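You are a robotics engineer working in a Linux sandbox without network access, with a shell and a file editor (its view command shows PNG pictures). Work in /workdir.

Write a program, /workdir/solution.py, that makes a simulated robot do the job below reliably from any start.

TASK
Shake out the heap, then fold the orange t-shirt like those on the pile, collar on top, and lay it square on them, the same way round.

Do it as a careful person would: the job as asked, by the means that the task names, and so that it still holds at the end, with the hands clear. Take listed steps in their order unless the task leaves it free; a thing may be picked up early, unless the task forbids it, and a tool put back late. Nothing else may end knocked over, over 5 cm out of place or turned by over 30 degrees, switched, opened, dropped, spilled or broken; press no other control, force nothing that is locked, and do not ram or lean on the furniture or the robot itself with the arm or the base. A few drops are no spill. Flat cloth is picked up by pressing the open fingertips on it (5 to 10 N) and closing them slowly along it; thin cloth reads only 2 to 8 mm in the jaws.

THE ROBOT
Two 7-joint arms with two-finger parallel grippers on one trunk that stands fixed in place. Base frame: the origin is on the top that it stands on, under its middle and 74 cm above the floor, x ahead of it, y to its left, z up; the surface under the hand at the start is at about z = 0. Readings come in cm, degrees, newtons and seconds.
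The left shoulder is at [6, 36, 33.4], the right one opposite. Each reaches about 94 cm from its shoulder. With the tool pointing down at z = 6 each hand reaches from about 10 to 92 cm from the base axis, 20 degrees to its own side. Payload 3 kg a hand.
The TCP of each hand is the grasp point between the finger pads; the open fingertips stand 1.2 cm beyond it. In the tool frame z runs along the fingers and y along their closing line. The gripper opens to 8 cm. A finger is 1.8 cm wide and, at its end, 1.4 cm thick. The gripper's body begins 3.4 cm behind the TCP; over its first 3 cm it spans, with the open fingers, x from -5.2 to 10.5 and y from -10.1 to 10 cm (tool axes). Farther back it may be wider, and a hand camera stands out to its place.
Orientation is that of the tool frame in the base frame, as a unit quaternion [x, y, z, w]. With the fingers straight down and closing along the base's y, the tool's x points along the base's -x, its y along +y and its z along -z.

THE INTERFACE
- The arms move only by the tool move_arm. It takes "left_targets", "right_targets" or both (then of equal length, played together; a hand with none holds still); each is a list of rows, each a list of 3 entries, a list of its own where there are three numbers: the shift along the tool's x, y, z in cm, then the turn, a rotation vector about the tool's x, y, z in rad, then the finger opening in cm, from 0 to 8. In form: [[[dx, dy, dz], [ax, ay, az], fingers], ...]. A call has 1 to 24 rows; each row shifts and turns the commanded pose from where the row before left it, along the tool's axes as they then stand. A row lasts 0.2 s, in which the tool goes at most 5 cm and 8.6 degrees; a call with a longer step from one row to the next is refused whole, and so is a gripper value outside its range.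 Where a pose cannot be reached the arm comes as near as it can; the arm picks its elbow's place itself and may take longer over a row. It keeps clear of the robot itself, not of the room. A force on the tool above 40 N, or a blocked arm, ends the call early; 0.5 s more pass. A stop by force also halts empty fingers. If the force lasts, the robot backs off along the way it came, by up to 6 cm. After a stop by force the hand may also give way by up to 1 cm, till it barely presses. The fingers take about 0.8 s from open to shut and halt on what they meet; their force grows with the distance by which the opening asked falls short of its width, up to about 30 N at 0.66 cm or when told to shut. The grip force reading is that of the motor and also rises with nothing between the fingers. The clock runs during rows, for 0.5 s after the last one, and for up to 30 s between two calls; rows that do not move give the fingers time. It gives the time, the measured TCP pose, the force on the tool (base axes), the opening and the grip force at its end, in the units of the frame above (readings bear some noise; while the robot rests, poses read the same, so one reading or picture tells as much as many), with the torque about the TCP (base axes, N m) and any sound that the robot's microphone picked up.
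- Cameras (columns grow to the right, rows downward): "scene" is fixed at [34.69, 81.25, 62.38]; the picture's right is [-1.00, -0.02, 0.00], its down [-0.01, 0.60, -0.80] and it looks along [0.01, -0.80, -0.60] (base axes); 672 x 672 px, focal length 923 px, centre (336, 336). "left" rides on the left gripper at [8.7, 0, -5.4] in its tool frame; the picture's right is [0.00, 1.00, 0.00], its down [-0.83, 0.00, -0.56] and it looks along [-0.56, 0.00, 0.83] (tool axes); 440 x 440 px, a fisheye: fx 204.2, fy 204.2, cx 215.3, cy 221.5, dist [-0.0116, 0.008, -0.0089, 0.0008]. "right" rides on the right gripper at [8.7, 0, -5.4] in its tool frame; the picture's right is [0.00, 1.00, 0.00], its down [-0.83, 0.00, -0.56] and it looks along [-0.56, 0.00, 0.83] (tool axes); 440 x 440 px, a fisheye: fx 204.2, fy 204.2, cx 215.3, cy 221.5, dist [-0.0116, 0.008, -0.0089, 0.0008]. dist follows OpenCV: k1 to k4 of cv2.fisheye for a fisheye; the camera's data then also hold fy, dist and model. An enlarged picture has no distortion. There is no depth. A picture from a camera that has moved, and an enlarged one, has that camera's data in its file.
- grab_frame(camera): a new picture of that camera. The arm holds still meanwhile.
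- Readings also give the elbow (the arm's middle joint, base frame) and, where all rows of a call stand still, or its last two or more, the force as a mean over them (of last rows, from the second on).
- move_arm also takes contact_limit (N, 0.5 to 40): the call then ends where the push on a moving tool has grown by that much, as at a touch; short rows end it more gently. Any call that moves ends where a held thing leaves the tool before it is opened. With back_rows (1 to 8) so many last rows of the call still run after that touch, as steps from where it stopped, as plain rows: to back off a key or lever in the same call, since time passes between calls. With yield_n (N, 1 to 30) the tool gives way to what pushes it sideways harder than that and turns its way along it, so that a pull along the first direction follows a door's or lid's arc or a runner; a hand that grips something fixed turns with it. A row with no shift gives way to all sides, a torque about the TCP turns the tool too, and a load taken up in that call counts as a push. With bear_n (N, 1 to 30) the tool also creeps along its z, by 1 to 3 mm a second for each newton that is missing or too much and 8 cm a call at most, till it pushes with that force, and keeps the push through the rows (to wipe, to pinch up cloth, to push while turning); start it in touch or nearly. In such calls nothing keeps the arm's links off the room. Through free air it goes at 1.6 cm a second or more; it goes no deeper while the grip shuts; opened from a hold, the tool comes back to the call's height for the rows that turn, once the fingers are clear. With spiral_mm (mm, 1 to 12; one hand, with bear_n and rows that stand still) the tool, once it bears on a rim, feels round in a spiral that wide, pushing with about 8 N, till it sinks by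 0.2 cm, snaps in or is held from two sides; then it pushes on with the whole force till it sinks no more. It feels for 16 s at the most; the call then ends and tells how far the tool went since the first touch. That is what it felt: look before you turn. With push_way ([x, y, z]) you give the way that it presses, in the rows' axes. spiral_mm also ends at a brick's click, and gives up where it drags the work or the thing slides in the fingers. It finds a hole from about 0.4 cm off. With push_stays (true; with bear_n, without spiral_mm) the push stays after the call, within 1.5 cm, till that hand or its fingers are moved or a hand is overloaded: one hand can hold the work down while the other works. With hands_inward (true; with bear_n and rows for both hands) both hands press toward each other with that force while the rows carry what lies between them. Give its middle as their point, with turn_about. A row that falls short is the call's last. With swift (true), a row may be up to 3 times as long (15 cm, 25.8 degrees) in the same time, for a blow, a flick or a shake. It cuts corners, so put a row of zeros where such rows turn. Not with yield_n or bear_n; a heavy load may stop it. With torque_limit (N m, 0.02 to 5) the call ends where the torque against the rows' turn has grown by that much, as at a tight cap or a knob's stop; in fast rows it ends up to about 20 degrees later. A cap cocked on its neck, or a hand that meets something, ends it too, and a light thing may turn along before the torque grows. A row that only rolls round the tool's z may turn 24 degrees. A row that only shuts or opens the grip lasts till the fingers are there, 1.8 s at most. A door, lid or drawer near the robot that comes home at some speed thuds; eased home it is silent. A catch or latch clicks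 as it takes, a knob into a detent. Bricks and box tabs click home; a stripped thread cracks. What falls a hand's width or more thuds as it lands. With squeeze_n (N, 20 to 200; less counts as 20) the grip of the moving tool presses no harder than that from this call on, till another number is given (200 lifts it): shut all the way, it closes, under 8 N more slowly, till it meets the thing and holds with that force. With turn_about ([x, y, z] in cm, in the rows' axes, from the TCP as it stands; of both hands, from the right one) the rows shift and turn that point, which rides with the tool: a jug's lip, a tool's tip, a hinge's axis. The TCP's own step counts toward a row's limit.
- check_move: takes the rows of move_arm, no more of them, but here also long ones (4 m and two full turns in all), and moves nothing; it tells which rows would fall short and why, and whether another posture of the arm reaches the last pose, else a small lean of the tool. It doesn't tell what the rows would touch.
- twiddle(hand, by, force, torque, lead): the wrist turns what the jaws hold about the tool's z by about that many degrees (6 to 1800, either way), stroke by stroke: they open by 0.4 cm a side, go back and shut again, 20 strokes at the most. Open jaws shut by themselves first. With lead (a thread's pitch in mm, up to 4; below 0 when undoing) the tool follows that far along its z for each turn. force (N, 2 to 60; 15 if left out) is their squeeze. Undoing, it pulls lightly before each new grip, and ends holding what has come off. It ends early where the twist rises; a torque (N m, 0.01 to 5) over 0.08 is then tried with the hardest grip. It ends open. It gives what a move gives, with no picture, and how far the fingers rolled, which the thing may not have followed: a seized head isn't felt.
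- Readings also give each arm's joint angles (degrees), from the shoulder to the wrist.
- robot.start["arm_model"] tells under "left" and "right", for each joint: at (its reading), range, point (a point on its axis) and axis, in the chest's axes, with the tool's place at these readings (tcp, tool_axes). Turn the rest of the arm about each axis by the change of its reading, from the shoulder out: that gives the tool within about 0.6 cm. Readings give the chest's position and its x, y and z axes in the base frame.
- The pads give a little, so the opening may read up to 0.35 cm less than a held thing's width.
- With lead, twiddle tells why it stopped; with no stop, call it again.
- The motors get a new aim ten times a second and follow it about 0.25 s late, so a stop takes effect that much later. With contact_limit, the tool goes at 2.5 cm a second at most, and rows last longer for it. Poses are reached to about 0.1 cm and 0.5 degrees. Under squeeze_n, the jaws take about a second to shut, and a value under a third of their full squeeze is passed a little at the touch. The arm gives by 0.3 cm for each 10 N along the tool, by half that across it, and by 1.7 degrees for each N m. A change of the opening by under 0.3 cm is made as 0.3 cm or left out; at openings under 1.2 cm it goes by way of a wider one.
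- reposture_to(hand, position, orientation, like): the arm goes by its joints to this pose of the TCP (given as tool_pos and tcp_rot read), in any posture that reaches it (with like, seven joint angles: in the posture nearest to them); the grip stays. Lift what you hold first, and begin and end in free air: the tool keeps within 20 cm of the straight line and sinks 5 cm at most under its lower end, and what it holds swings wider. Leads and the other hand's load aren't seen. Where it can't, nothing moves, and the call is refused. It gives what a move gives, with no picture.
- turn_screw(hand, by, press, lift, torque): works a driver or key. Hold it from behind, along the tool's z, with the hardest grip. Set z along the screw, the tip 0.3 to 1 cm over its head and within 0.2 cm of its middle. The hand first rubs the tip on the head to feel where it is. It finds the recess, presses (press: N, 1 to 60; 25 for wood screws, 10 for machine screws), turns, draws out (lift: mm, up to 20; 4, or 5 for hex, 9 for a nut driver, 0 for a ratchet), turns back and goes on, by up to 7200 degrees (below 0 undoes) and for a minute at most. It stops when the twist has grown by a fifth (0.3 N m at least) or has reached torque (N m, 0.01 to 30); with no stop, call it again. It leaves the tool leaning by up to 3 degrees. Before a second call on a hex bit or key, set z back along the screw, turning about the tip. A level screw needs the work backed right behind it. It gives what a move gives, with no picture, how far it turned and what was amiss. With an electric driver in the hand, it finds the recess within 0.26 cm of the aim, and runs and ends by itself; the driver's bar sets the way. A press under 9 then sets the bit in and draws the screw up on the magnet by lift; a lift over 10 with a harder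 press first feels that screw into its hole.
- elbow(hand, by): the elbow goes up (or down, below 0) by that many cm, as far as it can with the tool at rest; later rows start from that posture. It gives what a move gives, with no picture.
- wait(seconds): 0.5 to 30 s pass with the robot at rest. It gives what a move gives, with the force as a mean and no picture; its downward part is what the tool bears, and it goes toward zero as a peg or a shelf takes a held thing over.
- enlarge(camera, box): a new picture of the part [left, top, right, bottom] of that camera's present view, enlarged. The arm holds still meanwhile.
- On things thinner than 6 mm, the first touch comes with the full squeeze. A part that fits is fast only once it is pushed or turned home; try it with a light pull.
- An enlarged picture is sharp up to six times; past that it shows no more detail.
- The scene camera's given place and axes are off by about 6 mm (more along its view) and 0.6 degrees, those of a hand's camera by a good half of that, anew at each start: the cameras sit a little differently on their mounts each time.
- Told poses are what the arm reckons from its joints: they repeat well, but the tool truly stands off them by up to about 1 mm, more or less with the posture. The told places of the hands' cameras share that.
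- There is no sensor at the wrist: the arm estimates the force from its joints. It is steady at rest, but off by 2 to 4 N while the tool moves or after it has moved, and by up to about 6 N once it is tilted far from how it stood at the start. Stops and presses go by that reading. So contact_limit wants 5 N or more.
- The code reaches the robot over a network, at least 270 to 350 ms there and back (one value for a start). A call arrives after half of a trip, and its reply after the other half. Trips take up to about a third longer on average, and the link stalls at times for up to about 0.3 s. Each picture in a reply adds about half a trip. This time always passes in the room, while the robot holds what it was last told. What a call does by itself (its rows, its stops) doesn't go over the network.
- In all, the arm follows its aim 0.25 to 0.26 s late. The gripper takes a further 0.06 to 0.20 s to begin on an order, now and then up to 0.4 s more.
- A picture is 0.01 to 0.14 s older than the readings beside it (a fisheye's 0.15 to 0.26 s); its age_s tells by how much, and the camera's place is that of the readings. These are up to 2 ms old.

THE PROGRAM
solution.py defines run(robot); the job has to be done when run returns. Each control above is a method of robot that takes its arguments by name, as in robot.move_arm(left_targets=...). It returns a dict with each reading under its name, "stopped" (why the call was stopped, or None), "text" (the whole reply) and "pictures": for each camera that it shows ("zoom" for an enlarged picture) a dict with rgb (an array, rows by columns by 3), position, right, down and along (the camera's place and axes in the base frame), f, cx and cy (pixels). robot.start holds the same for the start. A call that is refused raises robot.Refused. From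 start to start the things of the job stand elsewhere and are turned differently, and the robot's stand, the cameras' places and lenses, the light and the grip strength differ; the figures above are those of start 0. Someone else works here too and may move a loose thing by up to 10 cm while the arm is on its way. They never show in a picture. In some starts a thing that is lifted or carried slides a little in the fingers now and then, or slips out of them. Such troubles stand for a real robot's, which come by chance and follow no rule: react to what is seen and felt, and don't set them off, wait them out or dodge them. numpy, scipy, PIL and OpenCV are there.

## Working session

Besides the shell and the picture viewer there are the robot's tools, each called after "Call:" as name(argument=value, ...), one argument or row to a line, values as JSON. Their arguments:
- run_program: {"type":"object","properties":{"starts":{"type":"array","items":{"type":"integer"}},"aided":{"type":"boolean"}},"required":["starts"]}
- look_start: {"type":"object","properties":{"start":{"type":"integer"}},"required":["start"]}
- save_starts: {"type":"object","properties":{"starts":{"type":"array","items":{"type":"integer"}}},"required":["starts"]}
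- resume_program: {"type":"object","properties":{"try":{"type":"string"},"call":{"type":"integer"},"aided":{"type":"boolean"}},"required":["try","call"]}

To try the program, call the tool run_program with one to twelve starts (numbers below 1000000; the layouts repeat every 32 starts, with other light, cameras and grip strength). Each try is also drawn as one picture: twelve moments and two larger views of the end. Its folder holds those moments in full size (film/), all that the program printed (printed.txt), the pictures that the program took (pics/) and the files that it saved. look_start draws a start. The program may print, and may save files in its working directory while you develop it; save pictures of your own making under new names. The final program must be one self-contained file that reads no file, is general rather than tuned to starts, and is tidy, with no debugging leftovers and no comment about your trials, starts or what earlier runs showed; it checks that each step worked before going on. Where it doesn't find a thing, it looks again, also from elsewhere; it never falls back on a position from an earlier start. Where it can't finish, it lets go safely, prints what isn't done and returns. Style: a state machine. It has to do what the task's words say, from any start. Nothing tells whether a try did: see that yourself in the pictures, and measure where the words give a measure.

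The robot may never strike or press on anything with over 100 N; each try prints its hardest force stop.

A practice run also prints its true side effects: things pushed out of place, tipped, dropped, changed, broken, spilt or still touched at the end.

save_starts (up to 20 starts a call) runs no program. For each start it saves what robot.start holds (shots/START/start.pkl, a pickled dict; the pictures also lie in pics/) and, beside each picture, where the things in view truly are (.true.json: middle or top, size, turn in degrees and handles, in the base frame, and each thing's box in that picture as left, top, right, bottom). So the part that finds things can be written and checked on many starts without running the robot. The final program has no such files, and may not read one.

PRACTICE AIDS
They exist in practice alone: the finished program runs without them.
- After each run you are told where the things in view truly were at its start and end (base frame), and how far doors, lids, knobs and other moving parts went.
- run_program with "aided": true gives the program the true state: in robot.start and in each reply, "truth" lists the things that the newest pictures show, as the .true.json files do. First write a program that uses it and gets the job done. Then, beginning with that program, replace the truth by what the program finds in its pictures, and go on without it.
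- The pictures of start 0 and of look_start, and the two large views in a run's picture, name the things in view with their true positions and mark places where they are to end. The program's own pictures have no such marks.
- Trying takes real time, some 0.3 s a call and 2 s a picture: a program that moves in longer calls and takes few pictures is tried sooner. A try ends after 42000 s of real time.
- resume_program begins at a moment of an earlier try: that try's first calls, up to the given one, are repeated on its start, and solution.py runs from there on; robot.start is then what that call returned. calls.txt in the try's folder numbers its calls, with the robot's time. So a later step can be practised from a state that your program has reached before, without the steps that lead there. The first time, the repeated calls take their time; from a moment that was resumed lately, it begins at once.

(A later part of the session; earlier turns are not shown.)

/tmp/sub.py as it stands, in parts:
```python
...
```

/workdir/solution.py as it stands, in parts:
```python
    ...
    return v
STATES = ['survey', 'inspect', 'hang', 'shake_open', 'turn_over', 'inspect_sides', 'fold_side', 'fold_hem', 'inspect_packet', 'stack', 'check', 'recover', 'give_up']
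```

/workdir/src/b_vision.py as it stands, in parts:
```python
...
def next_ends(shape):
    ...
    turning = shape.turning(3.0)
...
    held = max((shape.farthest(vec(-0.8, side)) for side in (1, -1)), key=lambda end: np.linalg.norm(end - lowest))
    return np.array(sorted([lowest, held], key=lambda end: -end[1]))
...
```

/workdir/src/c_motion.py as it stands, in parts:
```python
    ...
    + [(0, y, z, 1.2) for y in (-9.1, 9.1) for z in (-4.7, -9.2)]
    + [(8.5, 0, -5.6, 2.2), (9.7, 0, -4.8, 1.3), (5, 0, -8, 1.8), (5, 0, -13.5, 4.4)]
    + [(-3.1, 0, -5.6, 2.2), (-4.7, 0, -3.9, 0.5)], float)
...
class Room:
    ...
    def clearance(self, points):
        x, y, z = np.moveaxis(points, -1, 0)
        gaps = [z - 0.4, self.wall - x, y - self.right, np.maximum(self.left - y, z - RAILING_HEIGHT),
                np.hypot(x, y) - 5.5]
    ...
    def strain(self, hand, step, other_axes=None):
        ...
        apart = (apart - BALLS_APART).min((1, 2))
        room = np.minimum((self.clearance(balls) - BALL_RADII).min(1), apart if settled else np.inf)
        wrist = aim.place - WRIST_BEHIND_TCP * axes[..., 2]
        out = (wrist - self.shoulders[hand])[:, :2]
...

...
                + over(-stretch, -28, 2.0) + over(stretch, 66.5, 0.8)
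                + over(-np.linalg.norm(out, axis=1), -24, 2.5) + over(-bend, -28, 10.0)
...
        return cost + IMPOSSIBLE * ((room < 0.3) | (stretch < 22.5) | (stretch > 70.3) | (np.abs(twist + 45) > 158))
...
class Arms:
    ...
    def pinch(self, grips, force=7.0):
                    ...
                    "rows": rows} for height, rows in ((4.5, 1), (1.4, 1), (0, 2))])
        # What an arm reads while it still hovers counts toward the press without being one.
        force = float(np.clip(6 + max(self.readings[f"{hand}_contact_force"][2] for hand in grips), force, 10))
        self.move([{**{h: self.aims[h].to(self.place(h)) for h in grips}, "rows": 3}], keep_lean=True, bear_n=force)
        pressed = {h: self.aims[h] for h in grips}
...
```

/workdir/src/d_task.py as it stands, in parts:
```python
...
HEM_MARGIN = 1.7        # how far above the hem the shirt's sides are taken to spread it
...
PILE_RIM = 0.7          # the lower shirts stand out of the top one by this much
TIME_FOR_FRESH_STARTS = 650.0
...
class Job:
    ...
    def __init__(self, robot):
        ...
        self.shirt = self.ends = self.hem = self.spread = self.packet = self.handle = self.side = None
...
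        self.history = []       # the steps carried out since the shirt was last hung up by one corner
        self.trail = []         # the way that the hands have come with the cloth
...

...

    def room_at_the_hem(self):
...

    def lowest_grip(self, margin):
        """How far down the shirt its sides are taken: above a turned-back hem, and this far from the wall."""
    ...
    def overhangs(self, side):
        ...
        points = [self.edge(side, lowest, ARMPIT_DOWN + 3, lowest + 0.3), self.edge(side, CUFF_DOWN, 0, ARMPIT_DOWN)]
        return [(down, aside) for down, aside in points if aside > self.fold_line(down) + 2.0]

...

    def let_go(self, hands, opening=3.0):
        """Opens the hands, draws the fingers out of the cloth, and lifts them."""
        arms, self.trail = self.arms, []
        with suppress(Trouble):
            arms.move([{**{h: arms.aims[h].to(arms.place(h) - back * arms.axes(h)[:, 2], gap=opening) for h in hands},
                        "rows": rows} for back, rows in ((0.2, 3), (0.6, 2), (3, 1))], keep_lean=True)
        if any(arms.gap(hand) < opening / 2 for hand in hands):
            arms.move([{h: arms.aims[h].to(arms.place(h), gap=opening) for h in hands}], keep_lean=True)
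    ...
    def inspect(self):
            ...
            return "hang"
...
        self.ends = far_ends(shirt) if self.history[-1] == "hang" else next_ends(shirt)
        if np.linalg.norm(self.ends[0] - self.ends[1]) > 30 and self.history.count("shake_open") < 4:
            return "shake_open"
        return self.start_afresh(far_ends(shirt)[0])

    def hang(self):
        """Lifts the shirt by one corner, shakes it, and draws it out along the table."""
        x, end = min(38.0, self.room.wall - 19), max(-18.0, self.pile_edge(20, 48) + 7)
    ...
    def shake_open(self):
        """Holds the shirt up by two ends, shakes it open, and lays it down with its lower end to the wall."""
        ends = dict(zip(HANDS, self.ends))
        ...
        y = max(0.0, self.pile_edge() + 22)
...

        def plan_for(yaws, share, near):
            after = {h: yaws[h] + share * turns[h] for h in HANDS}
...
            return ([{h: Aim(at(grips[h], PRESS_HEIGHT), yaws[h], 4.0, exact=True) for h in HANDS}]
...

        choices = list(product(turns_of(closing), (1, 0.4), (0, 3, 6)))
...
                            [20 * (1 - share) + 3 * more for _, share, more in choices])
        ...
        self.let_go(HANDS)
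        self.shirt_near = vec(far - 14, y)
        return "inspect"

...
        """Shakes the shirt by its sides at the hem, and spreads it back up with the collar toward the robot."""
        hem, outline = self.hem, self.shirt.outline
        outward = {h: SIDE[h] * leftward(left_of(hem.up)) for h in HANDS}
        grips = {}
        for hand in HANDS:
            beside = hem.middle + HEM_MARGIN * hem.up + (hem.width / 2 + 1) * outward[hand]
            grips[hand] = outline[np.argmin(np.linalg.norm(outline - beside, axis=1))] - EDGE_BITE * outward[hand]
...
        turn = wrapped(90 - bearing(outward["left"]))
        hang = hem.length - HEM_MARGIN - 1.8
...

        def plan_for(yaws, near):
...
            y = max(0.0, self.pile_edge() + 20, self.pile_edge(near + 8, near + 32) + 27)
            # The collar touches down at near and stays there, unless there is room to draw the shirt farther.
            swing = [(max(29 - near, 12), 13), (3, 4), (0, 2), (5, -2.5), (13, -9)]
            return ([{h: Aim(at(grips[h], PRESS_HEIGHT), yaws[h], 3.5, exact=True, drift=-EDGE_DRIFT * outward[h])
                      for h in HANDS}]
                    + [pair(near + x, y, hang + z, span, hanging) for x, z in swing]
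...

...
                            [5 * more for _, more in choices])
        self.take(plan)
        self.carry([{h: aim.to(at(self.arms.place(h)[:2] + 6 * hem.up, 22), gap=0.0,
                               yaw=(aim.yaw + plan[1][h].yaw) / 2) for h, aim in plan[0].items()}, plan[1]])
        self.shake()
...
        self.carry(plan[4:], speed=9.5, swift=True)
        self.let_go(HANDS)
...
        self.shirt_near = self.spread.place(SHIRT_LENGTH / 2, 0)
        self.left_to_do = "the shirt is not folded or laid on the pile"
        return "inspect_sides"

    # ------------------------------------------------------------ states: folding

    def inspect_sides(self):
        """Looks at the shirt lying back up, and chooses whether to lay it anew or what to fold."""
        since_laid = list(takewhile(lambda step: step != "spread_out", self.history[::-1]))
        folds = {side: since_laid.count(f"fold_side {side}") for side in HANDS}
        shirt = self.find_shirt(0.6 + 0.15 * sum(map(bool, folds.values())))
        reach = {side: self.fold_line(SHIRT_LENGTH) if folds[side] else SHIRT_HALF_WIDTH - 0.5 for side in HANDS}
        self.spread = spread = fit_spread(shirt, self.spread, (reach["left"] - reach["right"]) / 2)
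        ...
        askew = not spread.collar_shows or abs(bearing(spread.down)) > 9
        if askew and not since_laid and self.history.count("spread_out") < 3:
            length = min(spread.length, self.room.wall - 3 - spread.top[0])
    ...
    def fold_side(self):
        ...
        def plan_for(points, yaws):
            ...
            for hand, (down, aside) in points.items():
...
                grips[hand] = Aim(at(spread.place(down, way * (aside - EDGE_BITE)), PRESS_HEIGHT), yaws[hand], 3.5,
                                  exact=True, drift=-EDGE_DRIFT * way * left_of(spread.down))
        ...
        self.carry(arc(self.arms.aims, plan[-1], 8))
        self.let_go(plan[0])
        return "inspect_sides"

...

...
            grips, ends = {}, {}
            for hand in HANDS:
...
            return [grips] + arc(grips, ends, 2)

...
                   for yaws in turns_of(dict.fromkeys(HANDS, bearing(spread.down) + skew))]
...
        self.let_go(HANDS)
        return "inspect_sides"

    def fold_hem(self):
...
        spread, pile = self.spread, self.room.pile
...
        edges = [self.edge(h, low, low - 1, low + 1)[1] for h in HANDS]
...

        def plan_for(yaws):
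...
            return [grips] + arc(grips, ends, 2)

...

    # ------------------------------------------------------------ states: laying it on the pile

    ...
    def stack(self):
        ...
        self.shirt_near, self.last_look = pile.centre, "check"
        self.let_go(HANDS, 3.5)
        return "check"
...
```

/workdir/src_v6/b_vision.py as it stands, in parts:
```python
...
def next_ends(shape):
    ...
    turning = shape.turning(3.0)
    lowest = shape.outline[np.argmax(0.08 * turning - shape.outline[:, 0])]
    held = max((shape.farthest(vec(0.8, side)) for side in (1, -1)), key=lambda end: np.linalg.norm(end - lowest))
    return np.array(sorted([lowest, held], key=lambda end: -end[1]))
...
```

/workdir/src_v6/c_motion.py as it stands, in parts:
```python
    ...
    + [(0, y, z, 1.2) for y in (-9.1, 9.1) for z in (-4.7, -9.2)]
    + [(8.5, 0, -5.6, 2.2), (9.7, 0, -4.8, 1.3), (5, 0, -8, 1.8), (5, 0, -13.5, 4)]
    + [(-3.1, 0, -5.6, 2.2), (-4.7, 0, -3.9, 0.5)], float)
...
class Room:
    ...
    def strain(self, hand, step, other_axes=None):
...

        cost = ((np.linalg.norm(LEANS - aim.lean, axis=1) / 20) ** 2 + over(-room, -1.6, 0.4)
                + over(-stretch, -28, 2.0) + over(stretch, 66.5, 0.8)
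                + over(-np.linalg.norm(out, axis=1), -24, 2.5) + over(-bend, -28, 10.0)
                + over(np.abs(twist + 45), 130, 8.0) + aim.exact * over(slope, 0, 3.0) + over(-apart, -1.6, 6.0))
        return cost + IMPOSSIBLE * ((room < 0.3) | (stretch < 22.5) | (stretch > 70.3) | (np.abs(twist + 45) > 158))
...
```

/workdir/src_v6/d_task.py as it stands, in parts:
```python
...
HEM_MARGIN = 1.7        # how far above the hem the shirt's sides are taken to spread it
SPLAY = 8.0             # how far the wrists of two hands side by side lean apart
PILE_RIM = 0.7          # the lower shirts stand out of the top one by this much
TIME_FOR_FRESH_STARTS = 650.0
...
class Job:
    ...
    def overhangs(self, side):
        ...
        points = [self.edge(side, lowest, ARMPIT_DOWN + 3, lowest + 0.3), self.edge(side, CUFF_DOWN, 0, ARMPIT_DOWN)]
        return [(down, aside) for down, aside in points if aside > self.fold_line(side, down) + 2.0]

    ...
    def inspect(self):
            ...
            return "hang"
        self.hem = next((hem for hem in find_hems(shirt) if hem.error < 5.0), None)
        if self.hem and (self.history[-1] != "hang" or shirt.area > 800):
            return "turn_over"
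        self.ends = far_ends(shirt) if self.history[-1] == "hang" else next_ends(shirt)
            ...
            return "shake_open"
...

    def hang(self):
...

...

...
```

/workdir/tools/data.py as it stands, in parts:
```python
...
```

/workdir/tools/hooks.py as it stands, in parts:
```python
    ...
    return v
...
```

```bash
cd /workdir
python3 - <<'E'
import sys;sys.path.insert(0,'/workdir/tools')
from sub import *
# ---- vision
sub(B,'''    lowest = shape.outline[np.argmax(0.08 * turning - shape.outline[:, 0])]
    held = max((shape.farthest(vec(0.8, side))''','''    lowest = shape.outline[np.argmax(0.08 * turning + shape.outline[:, 0])]
    held = max((shape.farthest(vec(-0.8, side))''')
# ---- motion
sub(C,'(5, 0, -13.5, 4)]','(5, 0, -13.5, 4.4)]')
sub(C,'''        cost = ((np.linalg.norm(LEANS - aim.lean, axis=1) / 20) ** 2 + over(-room, -1.6, 0.4)
''','''        astray = np.linalg.norm(LEANS - aim.lean, axis=1)
        cost = ((astray / 20) ** 2 + aim.exact * (over(slope, 0, 3.0) + over(astray, 6, 6.0)) + over(-room, -1.6, 0.4)
''')
sub(C,'''                + over(np.abs(twist + 45), 130, 8.0) + aim.exact * over(slope, 0, 3.0) + over(-apart, -1.6, 6.0))''',
'''                + over(np.abs(twist + 45), 130, 8.0) + over(-apart, -1.6, 6.0))''')
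# ---- task
sub(D,'''SPLAY = 8.0             # how far the wrists of two hands side by side lean apart
''','''HEM_ROOM = 9.0          # what jaws that close along the shirt need between its hem and the wall
SPLAY = 25.0            # how far the wrists of two hands side by side lean apart
STRETCH, HANG_SWIVEL, COMB = 0.4, 0, 0
''')
sub(D,'''        self.history = []       # the''','''        self.strip_length = 0.0
        self.history = []       # the''')
between(D,'    def fold_line(self','    def lowest_grip(self','''    def fold_line(self, down):
        """How far from the middle the sides are folded. The lower half is a little narrower, to stay hidden."""
        return (self.room.pile.width + PILE_RIM) / 2 - np.interp(down, [CUFF_DOWN, SHIRT_LENGTH], [0, 0.8])

    def room_at_the_hem(self):
        return self.room.wall - self.spread.place(self.spread.length, 0)[0]

''')
sub(D,'aside > self.fold_line(side, down) + 2.0]','aside > self.fold_line(down) + 2.0]')
sub(D,'''        self.hem = next((hem for hem in find_hems(shirt) if hem.error < 5.0), None)
        if self.hem and (self.history[-1] != "hang" or shirt.area > 800):
            return "turn_over"
''','''        self.hem = next((hem for hem in find_hems(shirt) if hem.error < 5.0 and hem.up[0] < -0.5), None)
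        if self.hem and self.history[-1] != "hang":
            return "spread_out"
''')
sub(D,'shakes it open, and lays it down away from the robot."""','shakes it open, and lays it down with its lower end to the wall."""')
sub(D,'far = min(60.0, self.room.wall - 11)','far = min(54.0, self.room.wall - 11)')
sub(D,'lay = [(max(near + 5, 32), 50), (near, 35), (far, max(near + 33 - far, 7)), (far, 7)]','lay = [(far - 5, 50), (far, 35), (near, max(near + 33 - far, 7)), (near, 7)]')
sub(D,'''(1, 0.4), (0, 3, 6)))
        plan = self.easiest([plan_for(yaws, share, np.clip(far - 24, 18, 31) + more) for yaws, share, more in choices],''',
'''(1, 0.4), (0, 3, 6)))
        plan = self.easiest([plan_for(yaws, share, max(far - 24, 22) + more) for yaws, share, more in choices],''')
sub(D,'vec((plan[2]["left"].place[0] + far) / 2 + 2, y)','vec(far - 14, y)')
between(D,'    def turn_over(self','    # ------------------------------------------------------------ states: folding','''    def spread_out(self):
        """Shakes the shirt by its sides at the hem, and spreads it back up with the collar toward the robot."""
        hem, outline = self.hem, self.shirt.outline
        outward = {h: SIDE[h] * leftward(left_of(hem.up)) for h in HANDS}
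        grips = {}
        for hand in HANDS:
            beside = hem.middle + HEM_MARGIN * hem.up + (hem.width / 2 + 1) * outward[hand]
            grips[hand] = outline[np.argmin(np.linalg.norm(outline - beside, axis=1))] - EDGE_BITE * outward[hand]
        span = np.linalg.norm(grips["left"] - grips["right"]) - 2 * EDGE_DRIFT + STRETCH
        turn = wrapped(90 - bearing(outward["left"]))
        hang = hem.length - HEM_MARGIN - 1.8
        far = min(np.clip(self.room.wall - HEM_ROOM - 3.5, 50.5, 60), self.room.wall - 4.3)

        def plan_for(yaws, near):
            laid = {h: yaws[h] + turn for h in HANDS}
            hanging = {h: laid[h] - SIDE[h] * HANG_SWIVEL for h in HANDS}
            y = max(0.0, self.pile_edge() + 20, self.pile_edge(near + 8, near + 32) + 27)
            # The collar touches down at near and stays there, unless there is room to draw the shirt farther.
            swing = [(max(29 - near, 12), 13), (3, 4), (0, 2), (5, -2.5), (13, -9)]
            return ([{h: Aim(at(grips[h], PRESS_HEIGHT), yaws[h], 3.5, exact=True, drift=-EDGE_DRIFT * outward[h])
                      for h in HANDS}]
                    + [pair(near + x, y, hang + z, span, hanging) for x, z in swing]
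                    + [pair(far, y, 3.0, span, laid), pair(far, y, 2.6, span, laid)])

        choices = list(product(turns_of(dict.fromkeys(HANDS, closing_along(outward["left"]))), (0, 1.5, 3, 5, 8)))
        plan = self.easiest([plan_for(yaws, max(7.0, far - hang - 7) + more) for yaws, more in choices],
                            [5 * more for _, more in choices])
        self.take(plan)
        self.carry([{h: aim.to(at(self.arms.place(h)[:2] + 6 * hem.up, 22), gap=0.0,
                               yaw=(aim.yaw + plan[1][h].yaw) / 2) for h, aim in plan[0].items()}, plan[1]])
        self.shake()
        self.carry([plan[2], {**plan[3], "rows": 3}, {**plan[3], "rows": 2}], slack=6.0, speed=3.5)
        self.carry(plan[4:], speed=9.5, swift=True)
        self.let_go(HANDS)
        self.spread = Spread(np.mean([plan[-1][h].place[:2] for h in HANDS], 0) - [hang, 0], vec(1, 0))
        self.shirt_near = self.spread.place(SHIRT_LENGTH / 2, 0)
        self.left_to_do = "the shirt is not folded or laid on the pile"
        return "inspect_sides"

''')
sub(D,'step != "turn_over"','step != "spread_out"')
sub(D,'reach = {side: self.fold_line(side, SHIRT_LENGTH)','reach = {side: self.fold_line(SHIRT_LENGTH)')
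sub(D,'self.history.count("turn_over") < 3','self.history.count("spread_out") < 3')
sub(D,'''            return "turn_over"
        for self.side in HANDS:
            if self.overhangs(self.side) and folds[self.side] < 3:
                return "fold_side"
        return "fold_hem"
''','''            return "spread_out"
        if "draw_in" not in since_laid:
            self.strip_length = spread.length
            for self.side in HANDS:
                if self.overhangs(self.side) and folds[self.side] < 3:
                    return "fold_side"
        return "draw_in" if self.room_at_the_hem() < HEM_ROOM and since_laid.count("draw_in") < 3 else "fold_hem"
''')
sub(D,'''                line = self.fold_line(self.side, down)
                end = min(2 * line - (aside - EDGE_BITE - EDGE_DRIFT), line - 3)
''','''                # Part of the flap goes into the roll of the fold.
                line = self.fold_line(down)
                end = line - max((0.88 - 0.03 * way) * (aside - EDGE_BITE - EDGE_DRIFT - line), 2.6)
''')
between(D,'    def fold_hem(self','    # ------------------------------------------------------------ states: laying','''    def draw_in(self):
        """Draws the strip's end away from the wall by its sides. That leaves a wave in it, and room behind the hem."""
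        spread, shift = self.spread, HEM_ROOM + 2.2 - self.room_at_the_hem()

        def plan_for(skew, down, yaws):
            """The jaws close askew, since the two grippers have no room in line."""
            grips, ends = {}, {}
            for hand in HANDS:
                drift = -SIDE[hand] * left_of(heading(bearing(spread.down) + skew))
                edge = self.edge(hand, down, down - 1, down + 1)[1]
                place = spread.place(down - drift @ spread.down, SIDE[hand] * (edge - 0.9))
                grips[hand] = Aim(at(place, 2.7), yaws[hand], 5.0, (0, 15 * SIDE[hand]), True, drift)
                ends[hand] = grips[hand].to(at(place + drift - shift * spread.down, 3.2), gap=0.0)
            return [grips] + arc(grips, ends, 2)

        lowest = min(spread.length - 8, self.room.wall - 11 - spread.top[0])
        choices = [(skew, lowest - less, yaws) for skew, less in product((-42, 42, -28, 28), (0, 2))
                   for yaws in turns_of(dict.fromkeys(HANDS, bearing(spread.down) + skew))]
        plan = self.easiest([plan_for(*choice) for choice in choices], [2 * (lowest - down) for _, down, _ in choices])
        self.take(plan, force=8.0)
        self.carry(arc(self.arms.aims, plan[-1], 6), speed=3.0)
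        self.let_go(HANDS)
        return "inspect_sides"

    def fold_hem(self):
        """Takes the strip by its end, and folds its lower half up over the back."""
        spread, pile = self.spread, self.room.pile
        low, wave = spread.length - END_BITE, max(self.strip_length - spread.length, 0)
        edges = [self.edge(h, low, low - 1, low + 1)[1] for h in HANDS]
        span = np.clip(sum(edges) - 4.6, 11.5, 13)
        end = self.end_grips(spread.place(low, (edges[0] - edges[1]) / 2), spread.down, span, 2.7, 0)
        taken = np.mean([spread.local(grip.place[:2] + grip.drift)[0] for grip in end.values()]) + wave

        def plan_for(yaws):
            grips = {h: replace(grip, yaw=yaws[h]) for h, grip in end.items()}
            ends = {h: Aim(at(spread.place(2 * pile.length + 5.6 - taken, SIDE[h] * (span / 2 + 0.4)), 4.8), yaws[h], 0.0,
                           tuple(SPLAY * SIDE[h] * left_of(spread.down) + 15 * spread.down)) for h in HANDS}
            return [grips] + arc(grips, ends, 2)

        plan = self.easiest([plan_for(yaws) for yaws in turns_of(dict.fromkeys(HANDS, closing_along(spread.down)))])
        self.take(plan, least=0.2, force=8.0)
        # The hands rise until a wave in the strip is taken up, and then follow the same arc as without one.
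        taut = {h: aim.to(aim.place + at(wave * spread.down, 0)) for h, aim in self.arms.aims.items()}
        self.carry([step for step in arc(taut, plan[-1], 14) if step["left"].place[0] < self.arms.place("left")[0]],
                   speed=4.0)
        self.let_go(HANDS)
        self.shirt_near = spread.place(pile.length / 2, 0)
        self.left_to_do = "the shirt is folded but not laid on the pile"
        return "inspect_packet"

''')
H='/workdir/tools/hooks.py';sub(H,"'turn_over', 'inspect_sides', 'fold_side',","'spread_out', 'inspect_sides', 'fold_side', 'draw_in',")
M='/workdir/tools/mock.py'
sub(M,"'turn_over', 'inspect_sides', 'fold_side',","'spread_out', 'inspect_sides', 'fold_side', 'draw_in',")
between(M,"        if st=='shake_open':","        if st=='fold_hem'","""        if st=='shake_open':
            x=m.trail[-3]['left'].place[0]-1;L=min(31,x-c[0]+4);m.N=c[0];m.shirt=np.array([x-L,c[1]])+np.array([(0,23),(3,22),(7,15.6),(L,15.6),(L,-15.6),(7,-15.6),(3,-22),(0,-23)])
        if st=='spread_out':
            x=m.trail[4]['left'].place[0];tip=max(x,c[0]-39.8);m.L=min(43,WALL[m.s]-.6-tip);m.o=np.array([tip,c[1]+.5]);m.shirt=m.o+flat(m.L)*[1,1];m.print=False;m.w={};m.T=x
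        if st=='draw_in':
            P=[p for s_,k,h,p,R in m.log if s_==st and k=='pin'][-2:];d=np.mean(P,0)[0]-c[0];m.L-=d-.7;m.crew+=' draw%.0f@%.0f'%(d,np.mean(P,0)[0]-m.o[0]);m.shirt=m.o+flat(m.L,8.6,8.6)
""")
sub(M,"m.shirt=m.o+flat(21.5,8.4,8.4)","m.shirt=m.o+flat(22.2,9,9)")
sub(M,"m.w[m.job.side]=8.3","m.w[m.job.side]=8.7")
sub(M,"'T %.1f top %.0f,%.0f L %.0f'%(getattr(m,'T',0),","'N %.0f T %.1f top %.0f,%.0f L %.0f'%(getattr(m,'N',0),getattr(m,'T',0),")
sub(M,"if np.linalg.norm(l)>22]","if np.linalg.norm(l)>22 and k=='pin']")
E
grep -n "turn_over" src/*.py; cd tools; OMP_NUM_THREADS=1 python3 mock.py 0 & OMP_NUM_THREADS=1 python3 mock.py 29 > /tmp/m29.txt; wait; cat /tmp/m29.txt
```

```text
The shirt lies folded on the pile.
0 wall 65 ['stack', 'check'] 16 N 30 T 7.0 top 13,2 L 43  rl lr g40.9 END rows 541 calls 88 cpu 12 | _hem.pin.l(0,30) _hem.pin.r(0,-25) tack.pin.l(10,20) tack.pin.r(10,-35)
    hang pin left [49.8 25.   2.5] cam dir [-0.9  0.5] lean [10. -5.]
    hang rel left [ 38.  -17.3   3.1] cam dir [-0.4  0.9] lean [-0. -0.]
    shake_open pin left [38.  23.5  2.4] cam dir [-0.  1.] lean [ -0. -10.]
    shake_open pin right [ 38.  -15.9   2.5] cam dir [-0. -1.] lean [-0. 10.]
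    shake_open rel left [30.  20.3  7.1] cam dir [0. 1.] lean [ 15. -10.]
    shake_open rel right [ 30.  -20.3   7.1] cam dir [ 0. -1.] lean [15. 10.]
    spread_out pin left [51.5 14.6  2.4] cam dir [-1.  0.] lean [5. 0.]
    spread_out pin right [ 51.4 -14.6   2.4] cam dir [-1.  0.] lean [5. 0.]
    spread_out rel left [52.5 15.   2.7] cam dir [-1. -0.] lean [ 5. -5.]
    spread_out rel right [ 52.5 -11.4   2.7] cam dir [-1. -0.] lean [5. 0.]
    fold_side pin left [53.2 16.8  2.4] cam dir [-1. -0.] lean [ 5. -0.]
    fold_side pin right [26.1 23.2  2.4] cam dir [-1. -0.] lean [-5. -0.]
    fold_side rel left [53.1  6.7  2.7] cam dir [-1. -0.] lean [ 5. -0.]
    fold_side rel right [26.4  2.3  2.7] cam dir [-1. -0.] lean [ 0. 10.]
    fold_side pin left [ 26.4 -18.4   2.3] cam dir [-1.  0.] lean [ 0. -0.]
    fold_side pin right [ 53.2 -12.2   2.4] cam dir [-1.  0.] lean [5. 0.]
    fold_side rel left [26.4  2.6  3.1] cam dir [-1. -0.] lean [  5. -10.]
    fold_side rel right [53.1 -1.8  3.1] cam dir [-1.  0.] lean [5. 0.]
    fold_hem pin left [53.6  9.8  3. ] cam dir [ 0.  -0.9] lean [ 0. 30.]
    fold_hem pin right [53.7 -4.9  3. ] cam dir [ 0.  -0.9] lean [ -0. -25.]
    fold_hem rel left [23.8  9.   4.9] cam dir [ 0.1 -0.9] lean [25. 25.]
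    fold_hem rel right [23.8 -4.5  4.9] cam dir [-0.1 -0.9] lean [ 25. -30.]
    stack pin left [33.3  9.7  3.8] cam dir [-0.   0.9] lean [10. 20.]
    stack pin right [33.3 -5.9  3.8] cam dir [0.1 0.8] lean [ 10. -35.]
    stack rel left [ 25.3 -30.7   7.5] cam dir [-0.2  0.9] lean [10. 20.]
    stack rel right [ 28.  -44.1   7.5] cam dir [-0.1  0.8] lean [ 15. -35.]
The shirt lies folded on the pile.
29 wall 50 ['stack', 'check'] 18 N 22 T 7.0 top 7,0 L 32  rl l draw11@32 g30.4 side rows 611 calls 98 cpu 14 | w_in.pin.r(10,-25) _hem.pin.l(5,35) tack.pin.r(15,-35)
    hang pin left [32.3 23.5  2.6] cam dir [-0.6  0.8] lean [ 10. -15.]
    hang rel left [ 31.  -18.    3.1] cam dir [-0.4  0.9] lean [0. 0.]
    shake_open pin left [31.  22.6  2.5] cam dir [0. 1.] lean [ -0. -15.]
    shake_open pin right [ 31.  -16.6   2.5] cam dir [-0. -1.] lean [ 0. 10.]
    shake_open rel left [22.  20.2  7.1] cam dir [0.1 0.9] lean [ 25. -25.]
    shake_open rel right [ 22.  -20.2   7.1] cam dir [ 0.1 -0.9] lean [25. 25.]
    spread_out pin left [36.5 14.5  2.4] cam dir [-1.  0.] lean [10. -0.]
    spread_out pin right [ 36.5 -14.5   2.4] cam dir [-1.  0.] lean [10. -0.]
    spread_out rel left [45.7 13.1  2.7] cam dir [-0.9  0.1] lean [-20. -20.]
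    spread_out rel right [ 45.7 -13.1   2.7] cam dir [-0.9 -0. ] lean [-20.  10.]
    fold_side pin left [44.4 14.8  2.8] cam dir [-1.  0.] lean [-15.  -5.]
    fold_side pin right [20.4 21.3  2.4] cam dir [-1.  0.] lean [-10.   0.]
    fold_side rel left [45.   4.4  2.7] cam dir [-0.9  0. ] lean [-20. -15.]
    fold_side rel right [20.7  0.5  2.7] cam dir [-1.  0.] lean [-5. -0.]
    fold_side pin left [ 44.6 -14.    2.5] cam dir [-1. -0.] lean [-15.   0.]
    fold_side rel left [45.  -3.   3.1] cam dir [-0.9  0. ] lean [-20. -10.]
    draw_in pin left [39.9  8.7  3.5] cam dir [-0.7  0.7] lean [ 5. 10.]
    draw_in pin right [38.8 -8.4  3.7] cam dir [-0.7  0.6] lean [ 10. -25.]
    draw_in rel left [28.3  7.5  3.3] cam dir [-0.7  0.7] lean [20. 10.]
    draw_in rel right [28.3 -6.5  3.3] cam dir [-0.6  0.5] lean [ 20. -30.]
    fold_hem pin left [37.4  8.2  3.3] cam dir [ 0.  -0.8] lean [ 5. 35.]
    fold_hem pin right [37.3 -6.2  3.3] cam dir [-0. -1.] lean [  5. -15.]
    fold_hem rel left [16.8  7.1  4.8] cam dir [ 0.1 -0.9] lean [35. 25.]
    fold_hem rel right [16.8 -6.   4.8] cam dir [-0.2 -0.9] lean [ 35. -30.]
    stack pin left [27.8  7.6  3.7] cam dir [-0.  1.] lean [10. 15.]
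    stack pin right [28.2 -8.   4.1] cam dir [0.1 0.8] lean [ 15. -35.]
    stack rel left [ 26.6 -34.7   7.5] cam dir [0.1 0.9] lean [15. 20.]
    stack rel right [ 24.8 -48.3   7.5] cam dir [0.2 0.9] lean [ 20. -30.]
```

```bash
cd /workdir; python3 - <<'E'
import sys;sys.path.insert(0,'/workdir/tools')
from sub import *
sub(C,'''        gaps = [z - 0.4, self.wall - x,''','''        gaps = [self.wall - x,''')
sub(C,'''        room = np.minimum((self.clearance(balls) - BALL_RADII).min(1), apart if settled else np.inf)
''','''        # A pinching hand sinks a little more, but the table's height is known well.
        height = (balls[..., 2] - BALL_RADII).min(1)
        room = np.minimum((self.clearance(balls) - BALL_RADII).min(1), 4 * (height - 1.2) if aim.exact else height - 0.4)
        room = np.minimum(room, apart) if settled else room
''')
sub(C,'''        # What an arm reads while it still hovers counts toward the press without being one.
        force = float(np.clip(6 + max(self.readings[f"{hand}_contact_force"][2] for hand in grips), force, 10))
''','''        # What an arm reads while it still hovers counts toward the press without being one, and so does a lean.
        ups = {hand: -self.axes(hand)[:, 2] for hand in grips}
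        force = max(float((force + np.clip(up @ self.readings[f"{hand}_contact_force"] - 1, 0, 2.5)) / up[2])
                    for hand, up in ups.items())
''')
sub(D,'''    def let_go(self, hands, opening=3.0):
        """Opens the hands, draws the fingers out of the cloth, and lifts them."""
        arms, self.trail = self.arms, []
        with suppress(Trouble):
            arms.move([{**{h: arms.aims[h].to(arms.place(h) - back * arms.axes(h)[:, 2], gap=opening) for h in hands},
                        "rows": rows} for back, rows in ((0.2, 3), (0.6, 2), (3, 1))], keep_lean=True)
''','''    def let_go(self, hands, opening=3.0, stroke=(0, 0)):
        """Opens the hands, strokes the cloth that they held flat, draws the fingers out, and lifts them."""
        arms, self.trail = self.arms, []
        with suppress(Trouble):
            arms.move([{**{h: arms.aims[h].to(arms.place(h) - back * arms.axes(h)[:, 2] + share * at(stroke, 0),
                                              gap=opening) for h in hands}, "rows": rows}
                       for back, share, rows in ((0.2, 0, 3), (0.7, 0.2, 1), (0.7, 1, 2), (3, 1, 1))], keep_lean=True)
''')
sub(D,'STRETCH, HANG_SWIVEL, COMB = 0.4, 0, 0','STRETCH, HANG_SWIVEL, COMB, COMB_SIDE = 0.4, 0, 0, 0')
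sub(D,'''        self.let_go(plan[0])
        return "inspect_sides"''','''        self.let_go(plan[0], stroke=-COMB_SIDE * way * left_of(spread.down))
        return "inspect_sides"''')
sub(D,'self.let_go(HANDS, 3.5)','self.let_go(HANDS, 3.5, -COMB * pile.forward)')
E
python3 - <<'E'
import sys,pickle,cv2,numpy as np;sys.path.insert(0,'/workdir/tools')
from geo import *
import data
ims=[]
for s,calls in ((428,(60,71,86)),(433,(59,69,82)),(424,(59,69,83))):
    P=pickle.load(open(f'/workdir/runs/027_start{s}/pics.pkl','rb'))
    for c in calls:
        p=[p for p in P if p['call']==c][0];n=data.thing(p,'orange')['neck']
        ims.append(top(p,1.2,n[0]-3,n[0]+47,n[1]-11,n[1]+11,9))
cv2.imwrite('/workdir/viz/a.png',cv2.resize(np.hstack(ims),None,fx=1,fy=1)[...,::-1])
E
(bash tools/mockall.sh 300 > /tmp/mock.txt 2>&1 &)
```

```text
(no output)
```

View /workdir/viz/a.png

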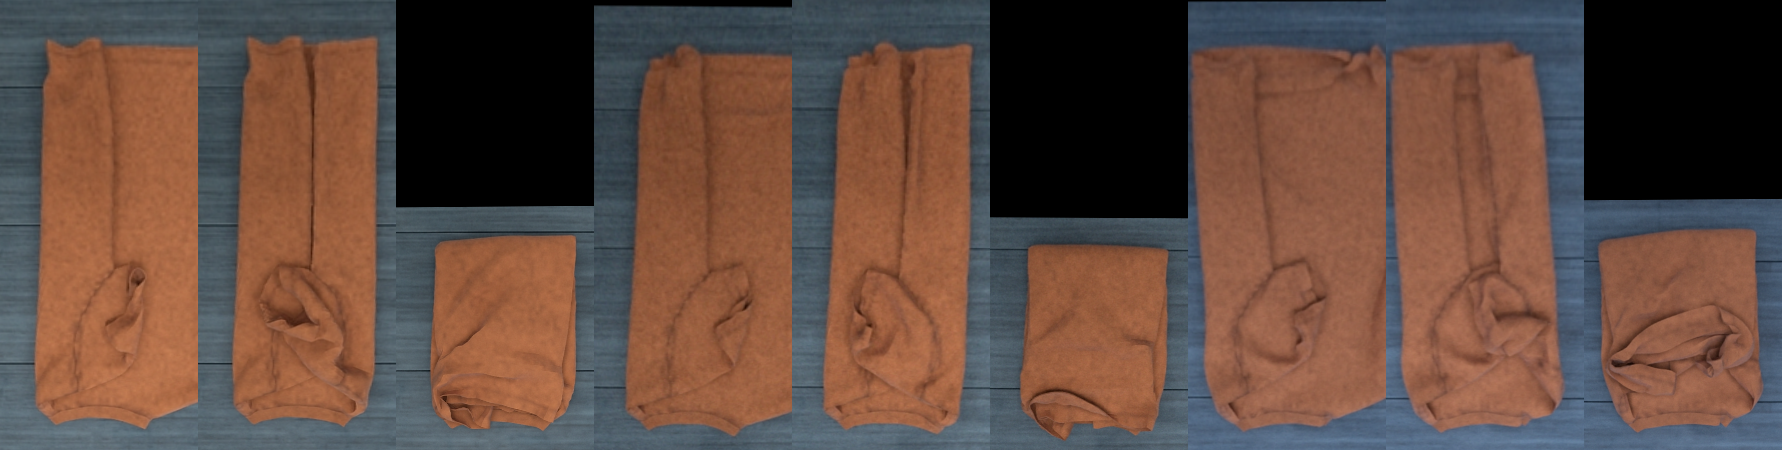

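```bash
cd /workdir; cat /tmp/mock.txt | tail -40; wc -l src/*.py; cat src/a_base.py
```

```text
0 wall 65 ['stack', 'check'] 16 N 30 T 7.0 top 13,2 L 43  rl lr g40.9 END rows 548 calls 88 cpu 12 | _hem.pin.l(0,30) _hem.pin.r(0,-25) tack.pin.l(10,25) tack.pin.r(10,-35)
1 wall 65 ['stack', 'check'] 16 N 30 T 7.0 top 13,0 L 43  rl lr g40.9 END rows 550 calls 88 cpu 12 | _hem.pin.l(0,30) _hem.pin.r(0,-25) tack.pin.l(10,25) tack.pin.r(10,-35)
2 wall 65 ['stack', 'check'] 16 N 30 T 7.0 top 13,0 L 43  rl lr g40.9 END rows 557 calls 88 cpu 11 | hang.pin.l(10,-20) _hem.pin.l(0,30) _hem.pin.r(0,-25) tack.pin.l(10,25) tack.pin.r(10,-35)
3 wall 75 ['stack', 'check'] 16 N 30 T 13.5 top 20,2 L 43  rl lr g41.1 END rows 563 calls 89 cpu 12 | _hem.pin.l(0,30) _hem.pin.r(5,-25) tack.pin.l(10,25) tack.pin.r(10,-30)
4 wall 70 ['stack', 'check'] 16 N 30 T 11.0 top 18,2 L 43  rl lr g40.8 END rows 556 calls 88 cpu 12 | _hem.pin.l(0,30) _hem.pin.r(0,-25) tack.pin.l(10,25) tack.pin.r(10,-30)
5 wall 65 ['stack', 'check'] 16 N 30 T 7.0 top 13,0 L 43  rl lr g40.8 END rows 553 calls 88 cpu 12 | _hem.pin.l(0,30) _hem.pin.r(0,-25) tack.pin.l(10,25) tack.pin.r(10,-35)
6 wall 75 ['stack', 'check'] 16 N 30 T 13.5 top 20,0 L 43  rl lr g41.1 END rows 566 calls 88 cpu 11 | _hem.pin.l(0,30) _hem.pin.r(5,-25) tack.pin.l(10,25) tack.pin.r(10,-30)
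7 wall 65 ['stack', 'check'] 16 N 30 T 7.0 top 13,5 L 43  rl lr g41.1 END rows 573 calls 88 cpu 11 | _hem.pin.l(0,25) _hem.pin.r(0,-30) tack.pin.l(10,25) tack.pin.r(10,-35)
8 wall 70 ['stack', 'check'] 16 N 30 T 11.0 top 18,5 L 43  rl lr g40.8 END rows 549 calls 88 cpu 11 | _hem.pin.l(0,30) _hem.pin.r(0,-25) tack.pin.l(10,25) tack.pin.r(10,-30)
9 wall 55 ['stack', 'check'] 18 N 22 T 7.0 top 11,0 L 34  rl l draw10@34 g31.6 END rows 608 calls 98 cpu 14 | w_in.pin.r(10,-25) _hem.pin.l(0,35) tack.pin.l(10,20) tack.pin.r(10,-35)
10 wall 60 ['stack', 'check'] 18 N 25 T 7.0 top 11,3 L 39  rl lr draw5@35 g36.3 END rows 599 calls 98 cpu 13 | w_in.pin.r(15,-25) _hem.pin.l(0,25) _hem.pin.r(0,-35) tack.pin.l(10,20) tack.pin.r(10,-35)
11 wall 50 ['stack', 'check'] 18 N 22 T 7.0 top 7,0 L 32  rl l draw11@32 g30.4 side rows 632 calls 99 cpu 12 | hang.pin.l(10,-20) w_in.pin.r(10,-25) _hem.pin.r(5,-35) tack.pin.r(15,-35)
12 wall 75 ['stack', 'check'] 16 N 30 T 13.5 top 20,0 L 43  rl lr g41.1 END rows 565 calls 88 cpu 11 | _hem.pin.l(0,30) _hem.pin.r(5,-25) tack.pin.l(10,25) tack.pin.r(10,-30)
13 wall 65 ['stack', 'check'] 16 N 30 T 7.0 top 13,2 L 43  rl lr g40.8 END rows 547 calls 88 cpu 12 | _hem.pin.l(0,30) _hem.pin.r(0,-25) tack.pin.l(10,25) tack.pin.r(10,-35)
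14 wall 75 ['stack', 'check'] 16 N 30 T 13.5 top 20,12 L 43  rl rl g40.8 END rows 610 calls 90 cpu 12 | _hem.pin.l(0,25) _hem.pin.r(0,-25) tack.pin.l(10,25) tack.pin.r(10,-20)
15 wall 75 ['stack', 'check'] 16 N 30 T 13.5 top 20,0 L 43  rl lr g41.1 END rows 562 calls 88 cpu 12 | _hem.pin.l(0,30) _hem.pin.r(5,-25) tack.pin.l(10,25) tack.pin.r(10,-30)
16 wall 70 ['stack', 'check'] 16 N 30 T 11.0 top 18,13 L 43  rl rl g40.9 END rows 615 calls 90 cpu 12 | _hem.pin.l(0,30) tack.pin.l(10,25) tack.pin.r(10,-20)
17 wall 65 ['stack', 'check'] 16 N 30 T 7.0 top 13,0 L 43  rl lr g40.9 END rows 560 calls 89 cpu 12 | _hem.pin.l(0,30) _hem.pin.r(0,-25) tack.pin.l(10,25) tack.pin.r(10,-35)
18 wall 55 ['stack', 'check'] 18 N 22 T 7.0 top 11,7 L 34  r rl draw10@33 g32.1 END rows 647 calls 100 cpu 14 | _hem.pin.l(0,25) tack.pin.l(10,25) tack.pin.r(10,-35)
19 wall 65 ['stack', 'check'] 16 N 30 T 7.0 top 13,0 L 43  rl lr g40.8 END rows 552 calls 88 cpu 12 | _hem.pin.l(0,30) _hem.pin.r(0,-25) tack.pin.l(10,25) tack.pin.r(10,-35)
20 wall 65 ['stack', 'check'] 16 N 30 T 7.0 top 13,0 L 43  rl lr g40.8 END rows 556 calls 88 cpu 12 | _hem.pin.l(0,30) _hem.pin.r(0,-25) tack.pin.l(10,25) tack.pin.r(10,-35)
21 wall 65 ['stack', 'check'] 16 N 30 T 7.0 top 13,5 L 43  rl lr g40.8 END rows 552 calls 88 cpu 12 | _hem.pin.l(0,30) _hem.pin.r(0,-25) tack.pin.l(10,25) tack.pin.r(10,-35)
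22 wall 75 ['stack', 'check'] 16 N 30 T 13.5 top 20,0 L 43  rl lr g40.9 END rows 558 calls 88 cpu 12 | _hem.pin.l(0,25) _hem.pin.r(0,-30) tack.pin.l(10,25) tack.pin.r(10,-30)
23 wall 75 ['stack', 'check'] 16 N 30 T 13.5 top 20,0 L 43  rl lr g40.8 END rows 567 calls 88 cpu 11 | _hem.pin.l(0,25) _hem.pin.r(0,-30) tack.pin.l(10,25) tack.pin.r(10,-30)
24 wall 75 ['stack', 'check'] 16 N 30 T 13.5 top 20,4 L 43  rl lr g40.8 END rows 573 calls 89 cpu 12 | _hem.pin.l(0,30) _hem.pin.r(0,-25) tack.pin.l(10,25) tack.pin.r(10,-30)
25 wall 65 ['stack', 'check'] 16 N 30 T 7.0 top 13,2 L 43  rl lr g40.8 END rows 552 calls 88 cpu 12 | _hem.pin.l(0,30) _hem.pin.r(0,-25) tack.pin.l(10,25) tack.pin.r(10,-35)
26 wall 65 ['stack', 'check'] 16 N 30 T 7.0 top 13,0 L 43  rl lr g40.8 END rows 561 calls 88 cpu 12 | _hem.pin.l(0,30) _hem.pin.r(0,-25) tack.pin.l(10,25) tack.pin.r(10,-35)
27 wall 75 ['stack', 'check'] 16 N 30 T 13.5 top 20,0 L 43  rl lr g40.9 END rows 560 calls 88 cpu 11 | _hem.pin.l(0,30) _hem.pin.r(5,-25) tack.pin.l(10,25) tack.pin.r(10,-30)
28 wall 75 ['stack', 'check'] 16 N 30 T 13.5 top 20,4 L 43  rl lr g40.8 END rows 569 calls 89 cpu 11 | _hem.pin.l(0,30) _hem.pin.r(0,-25) tack.pin.l(10,25) tack.pin.r(10,-30)
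29 wall 50 ['stack', 'check'] 18 N 22 T 7.0 top 7,0 L 32  rl l draw11@32 g30.4 side rows 619 calls 98 cpu 13 | w_in.pin.r(10,-25) _hem.pin.l(5,35) tack.pin.r(15,-35)
30 wall 55 ['stack', 'check'] 18 N 22 T 8.5 top 11,15 L 34  r rl draw10@34 g31.8 END rows 669 calls 100 cpu 14 | _hem.pin.l(0,25) tack.pin.l(15,25) tack.pin.r(10,-20)
31 wall 75 ['stack', 'check'] 16 N 30 T 13.5 top 20,4 L 43  rl lr g40.9 END rows 564 calls 88 cpu 12 | _hem.pin.l(0,30) _hem.pin.r(0,-25) tack.pin.l(10,25) tack.pin.r(10,-30)
   73 src/a_base.py
  307 src/b_vision.py
  347 src/c_motion.py
  627 src/d_task.py
 1354 total
"""Shake out the orange t-shirt, fold it, and lay it on the pile of folded shirts.

Lengths are in cm, angles in degrees, places in the robot's base frame.
"""
from contextlib import suppress
from dataclasses import dataclass, field, replace
from functools import reduce
from itertools import permutations, product, takewhile

import cv2
import numpy as np
from scipy import ndimage
from scipy.spatial.distance import cdist
from scipy.spatial.transform import Rotation

HANDS = ("left", "right")
SIDE = {"left": 1, "right": -1}
OTHER = {"left": "right", "right": "left"}

# The shirt lying flat: distances from its middle line, and down from the collar's points.
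SHIRT_LENGTH = 43.0
SHIRT_HALF_WIDTH = 15.6
SLEEVE_SPAN = 48.0
CUFF_DOWN, CUFF_ASIDE = 13.5, 22.2
ARMPIT_DOWN = 21.0
SUN_DOWN = 13.3         # the yellow sun of the print on its front

PILE_HEIGHT = 4.2
POT_HEIGHT = 10.0
RAILING_HEIGHT = 33.0


class Trouble(Exception):
    """A step did not work out; the shirt has to be looked at again."""


def vec(*values):
    return np.array(values, float)


def unit(v):
    return np.asarray(v, float) / (np.linalg.norm(v, axis=-1, keepdims=True) + 1e-9)


def square_to(way, v):
    """The part of v that is at right angles to this unit vector."""
    return v - way * np.sum(v * way, -1, keepdims=True)


def heading(angle):
    return vec(np.cos(np.radians(angle)), np.sin(np.radians(angle)))


def bearing(v):
    return np.degrees(np.arctan2(v[1], v[0]))


def left_of(v):
    return vec(-v[1], v[0])


def leftward(v):
    """This direction or its opposite, whichever points to the robot's left."""
    return v if v[1] >= 0 else -v


def wrapped(angle, period=360.0):
    return (angle + period / 2) % period - period / 2


def at(xy, z):
    return vec(xy[0], xy[1], z)
```

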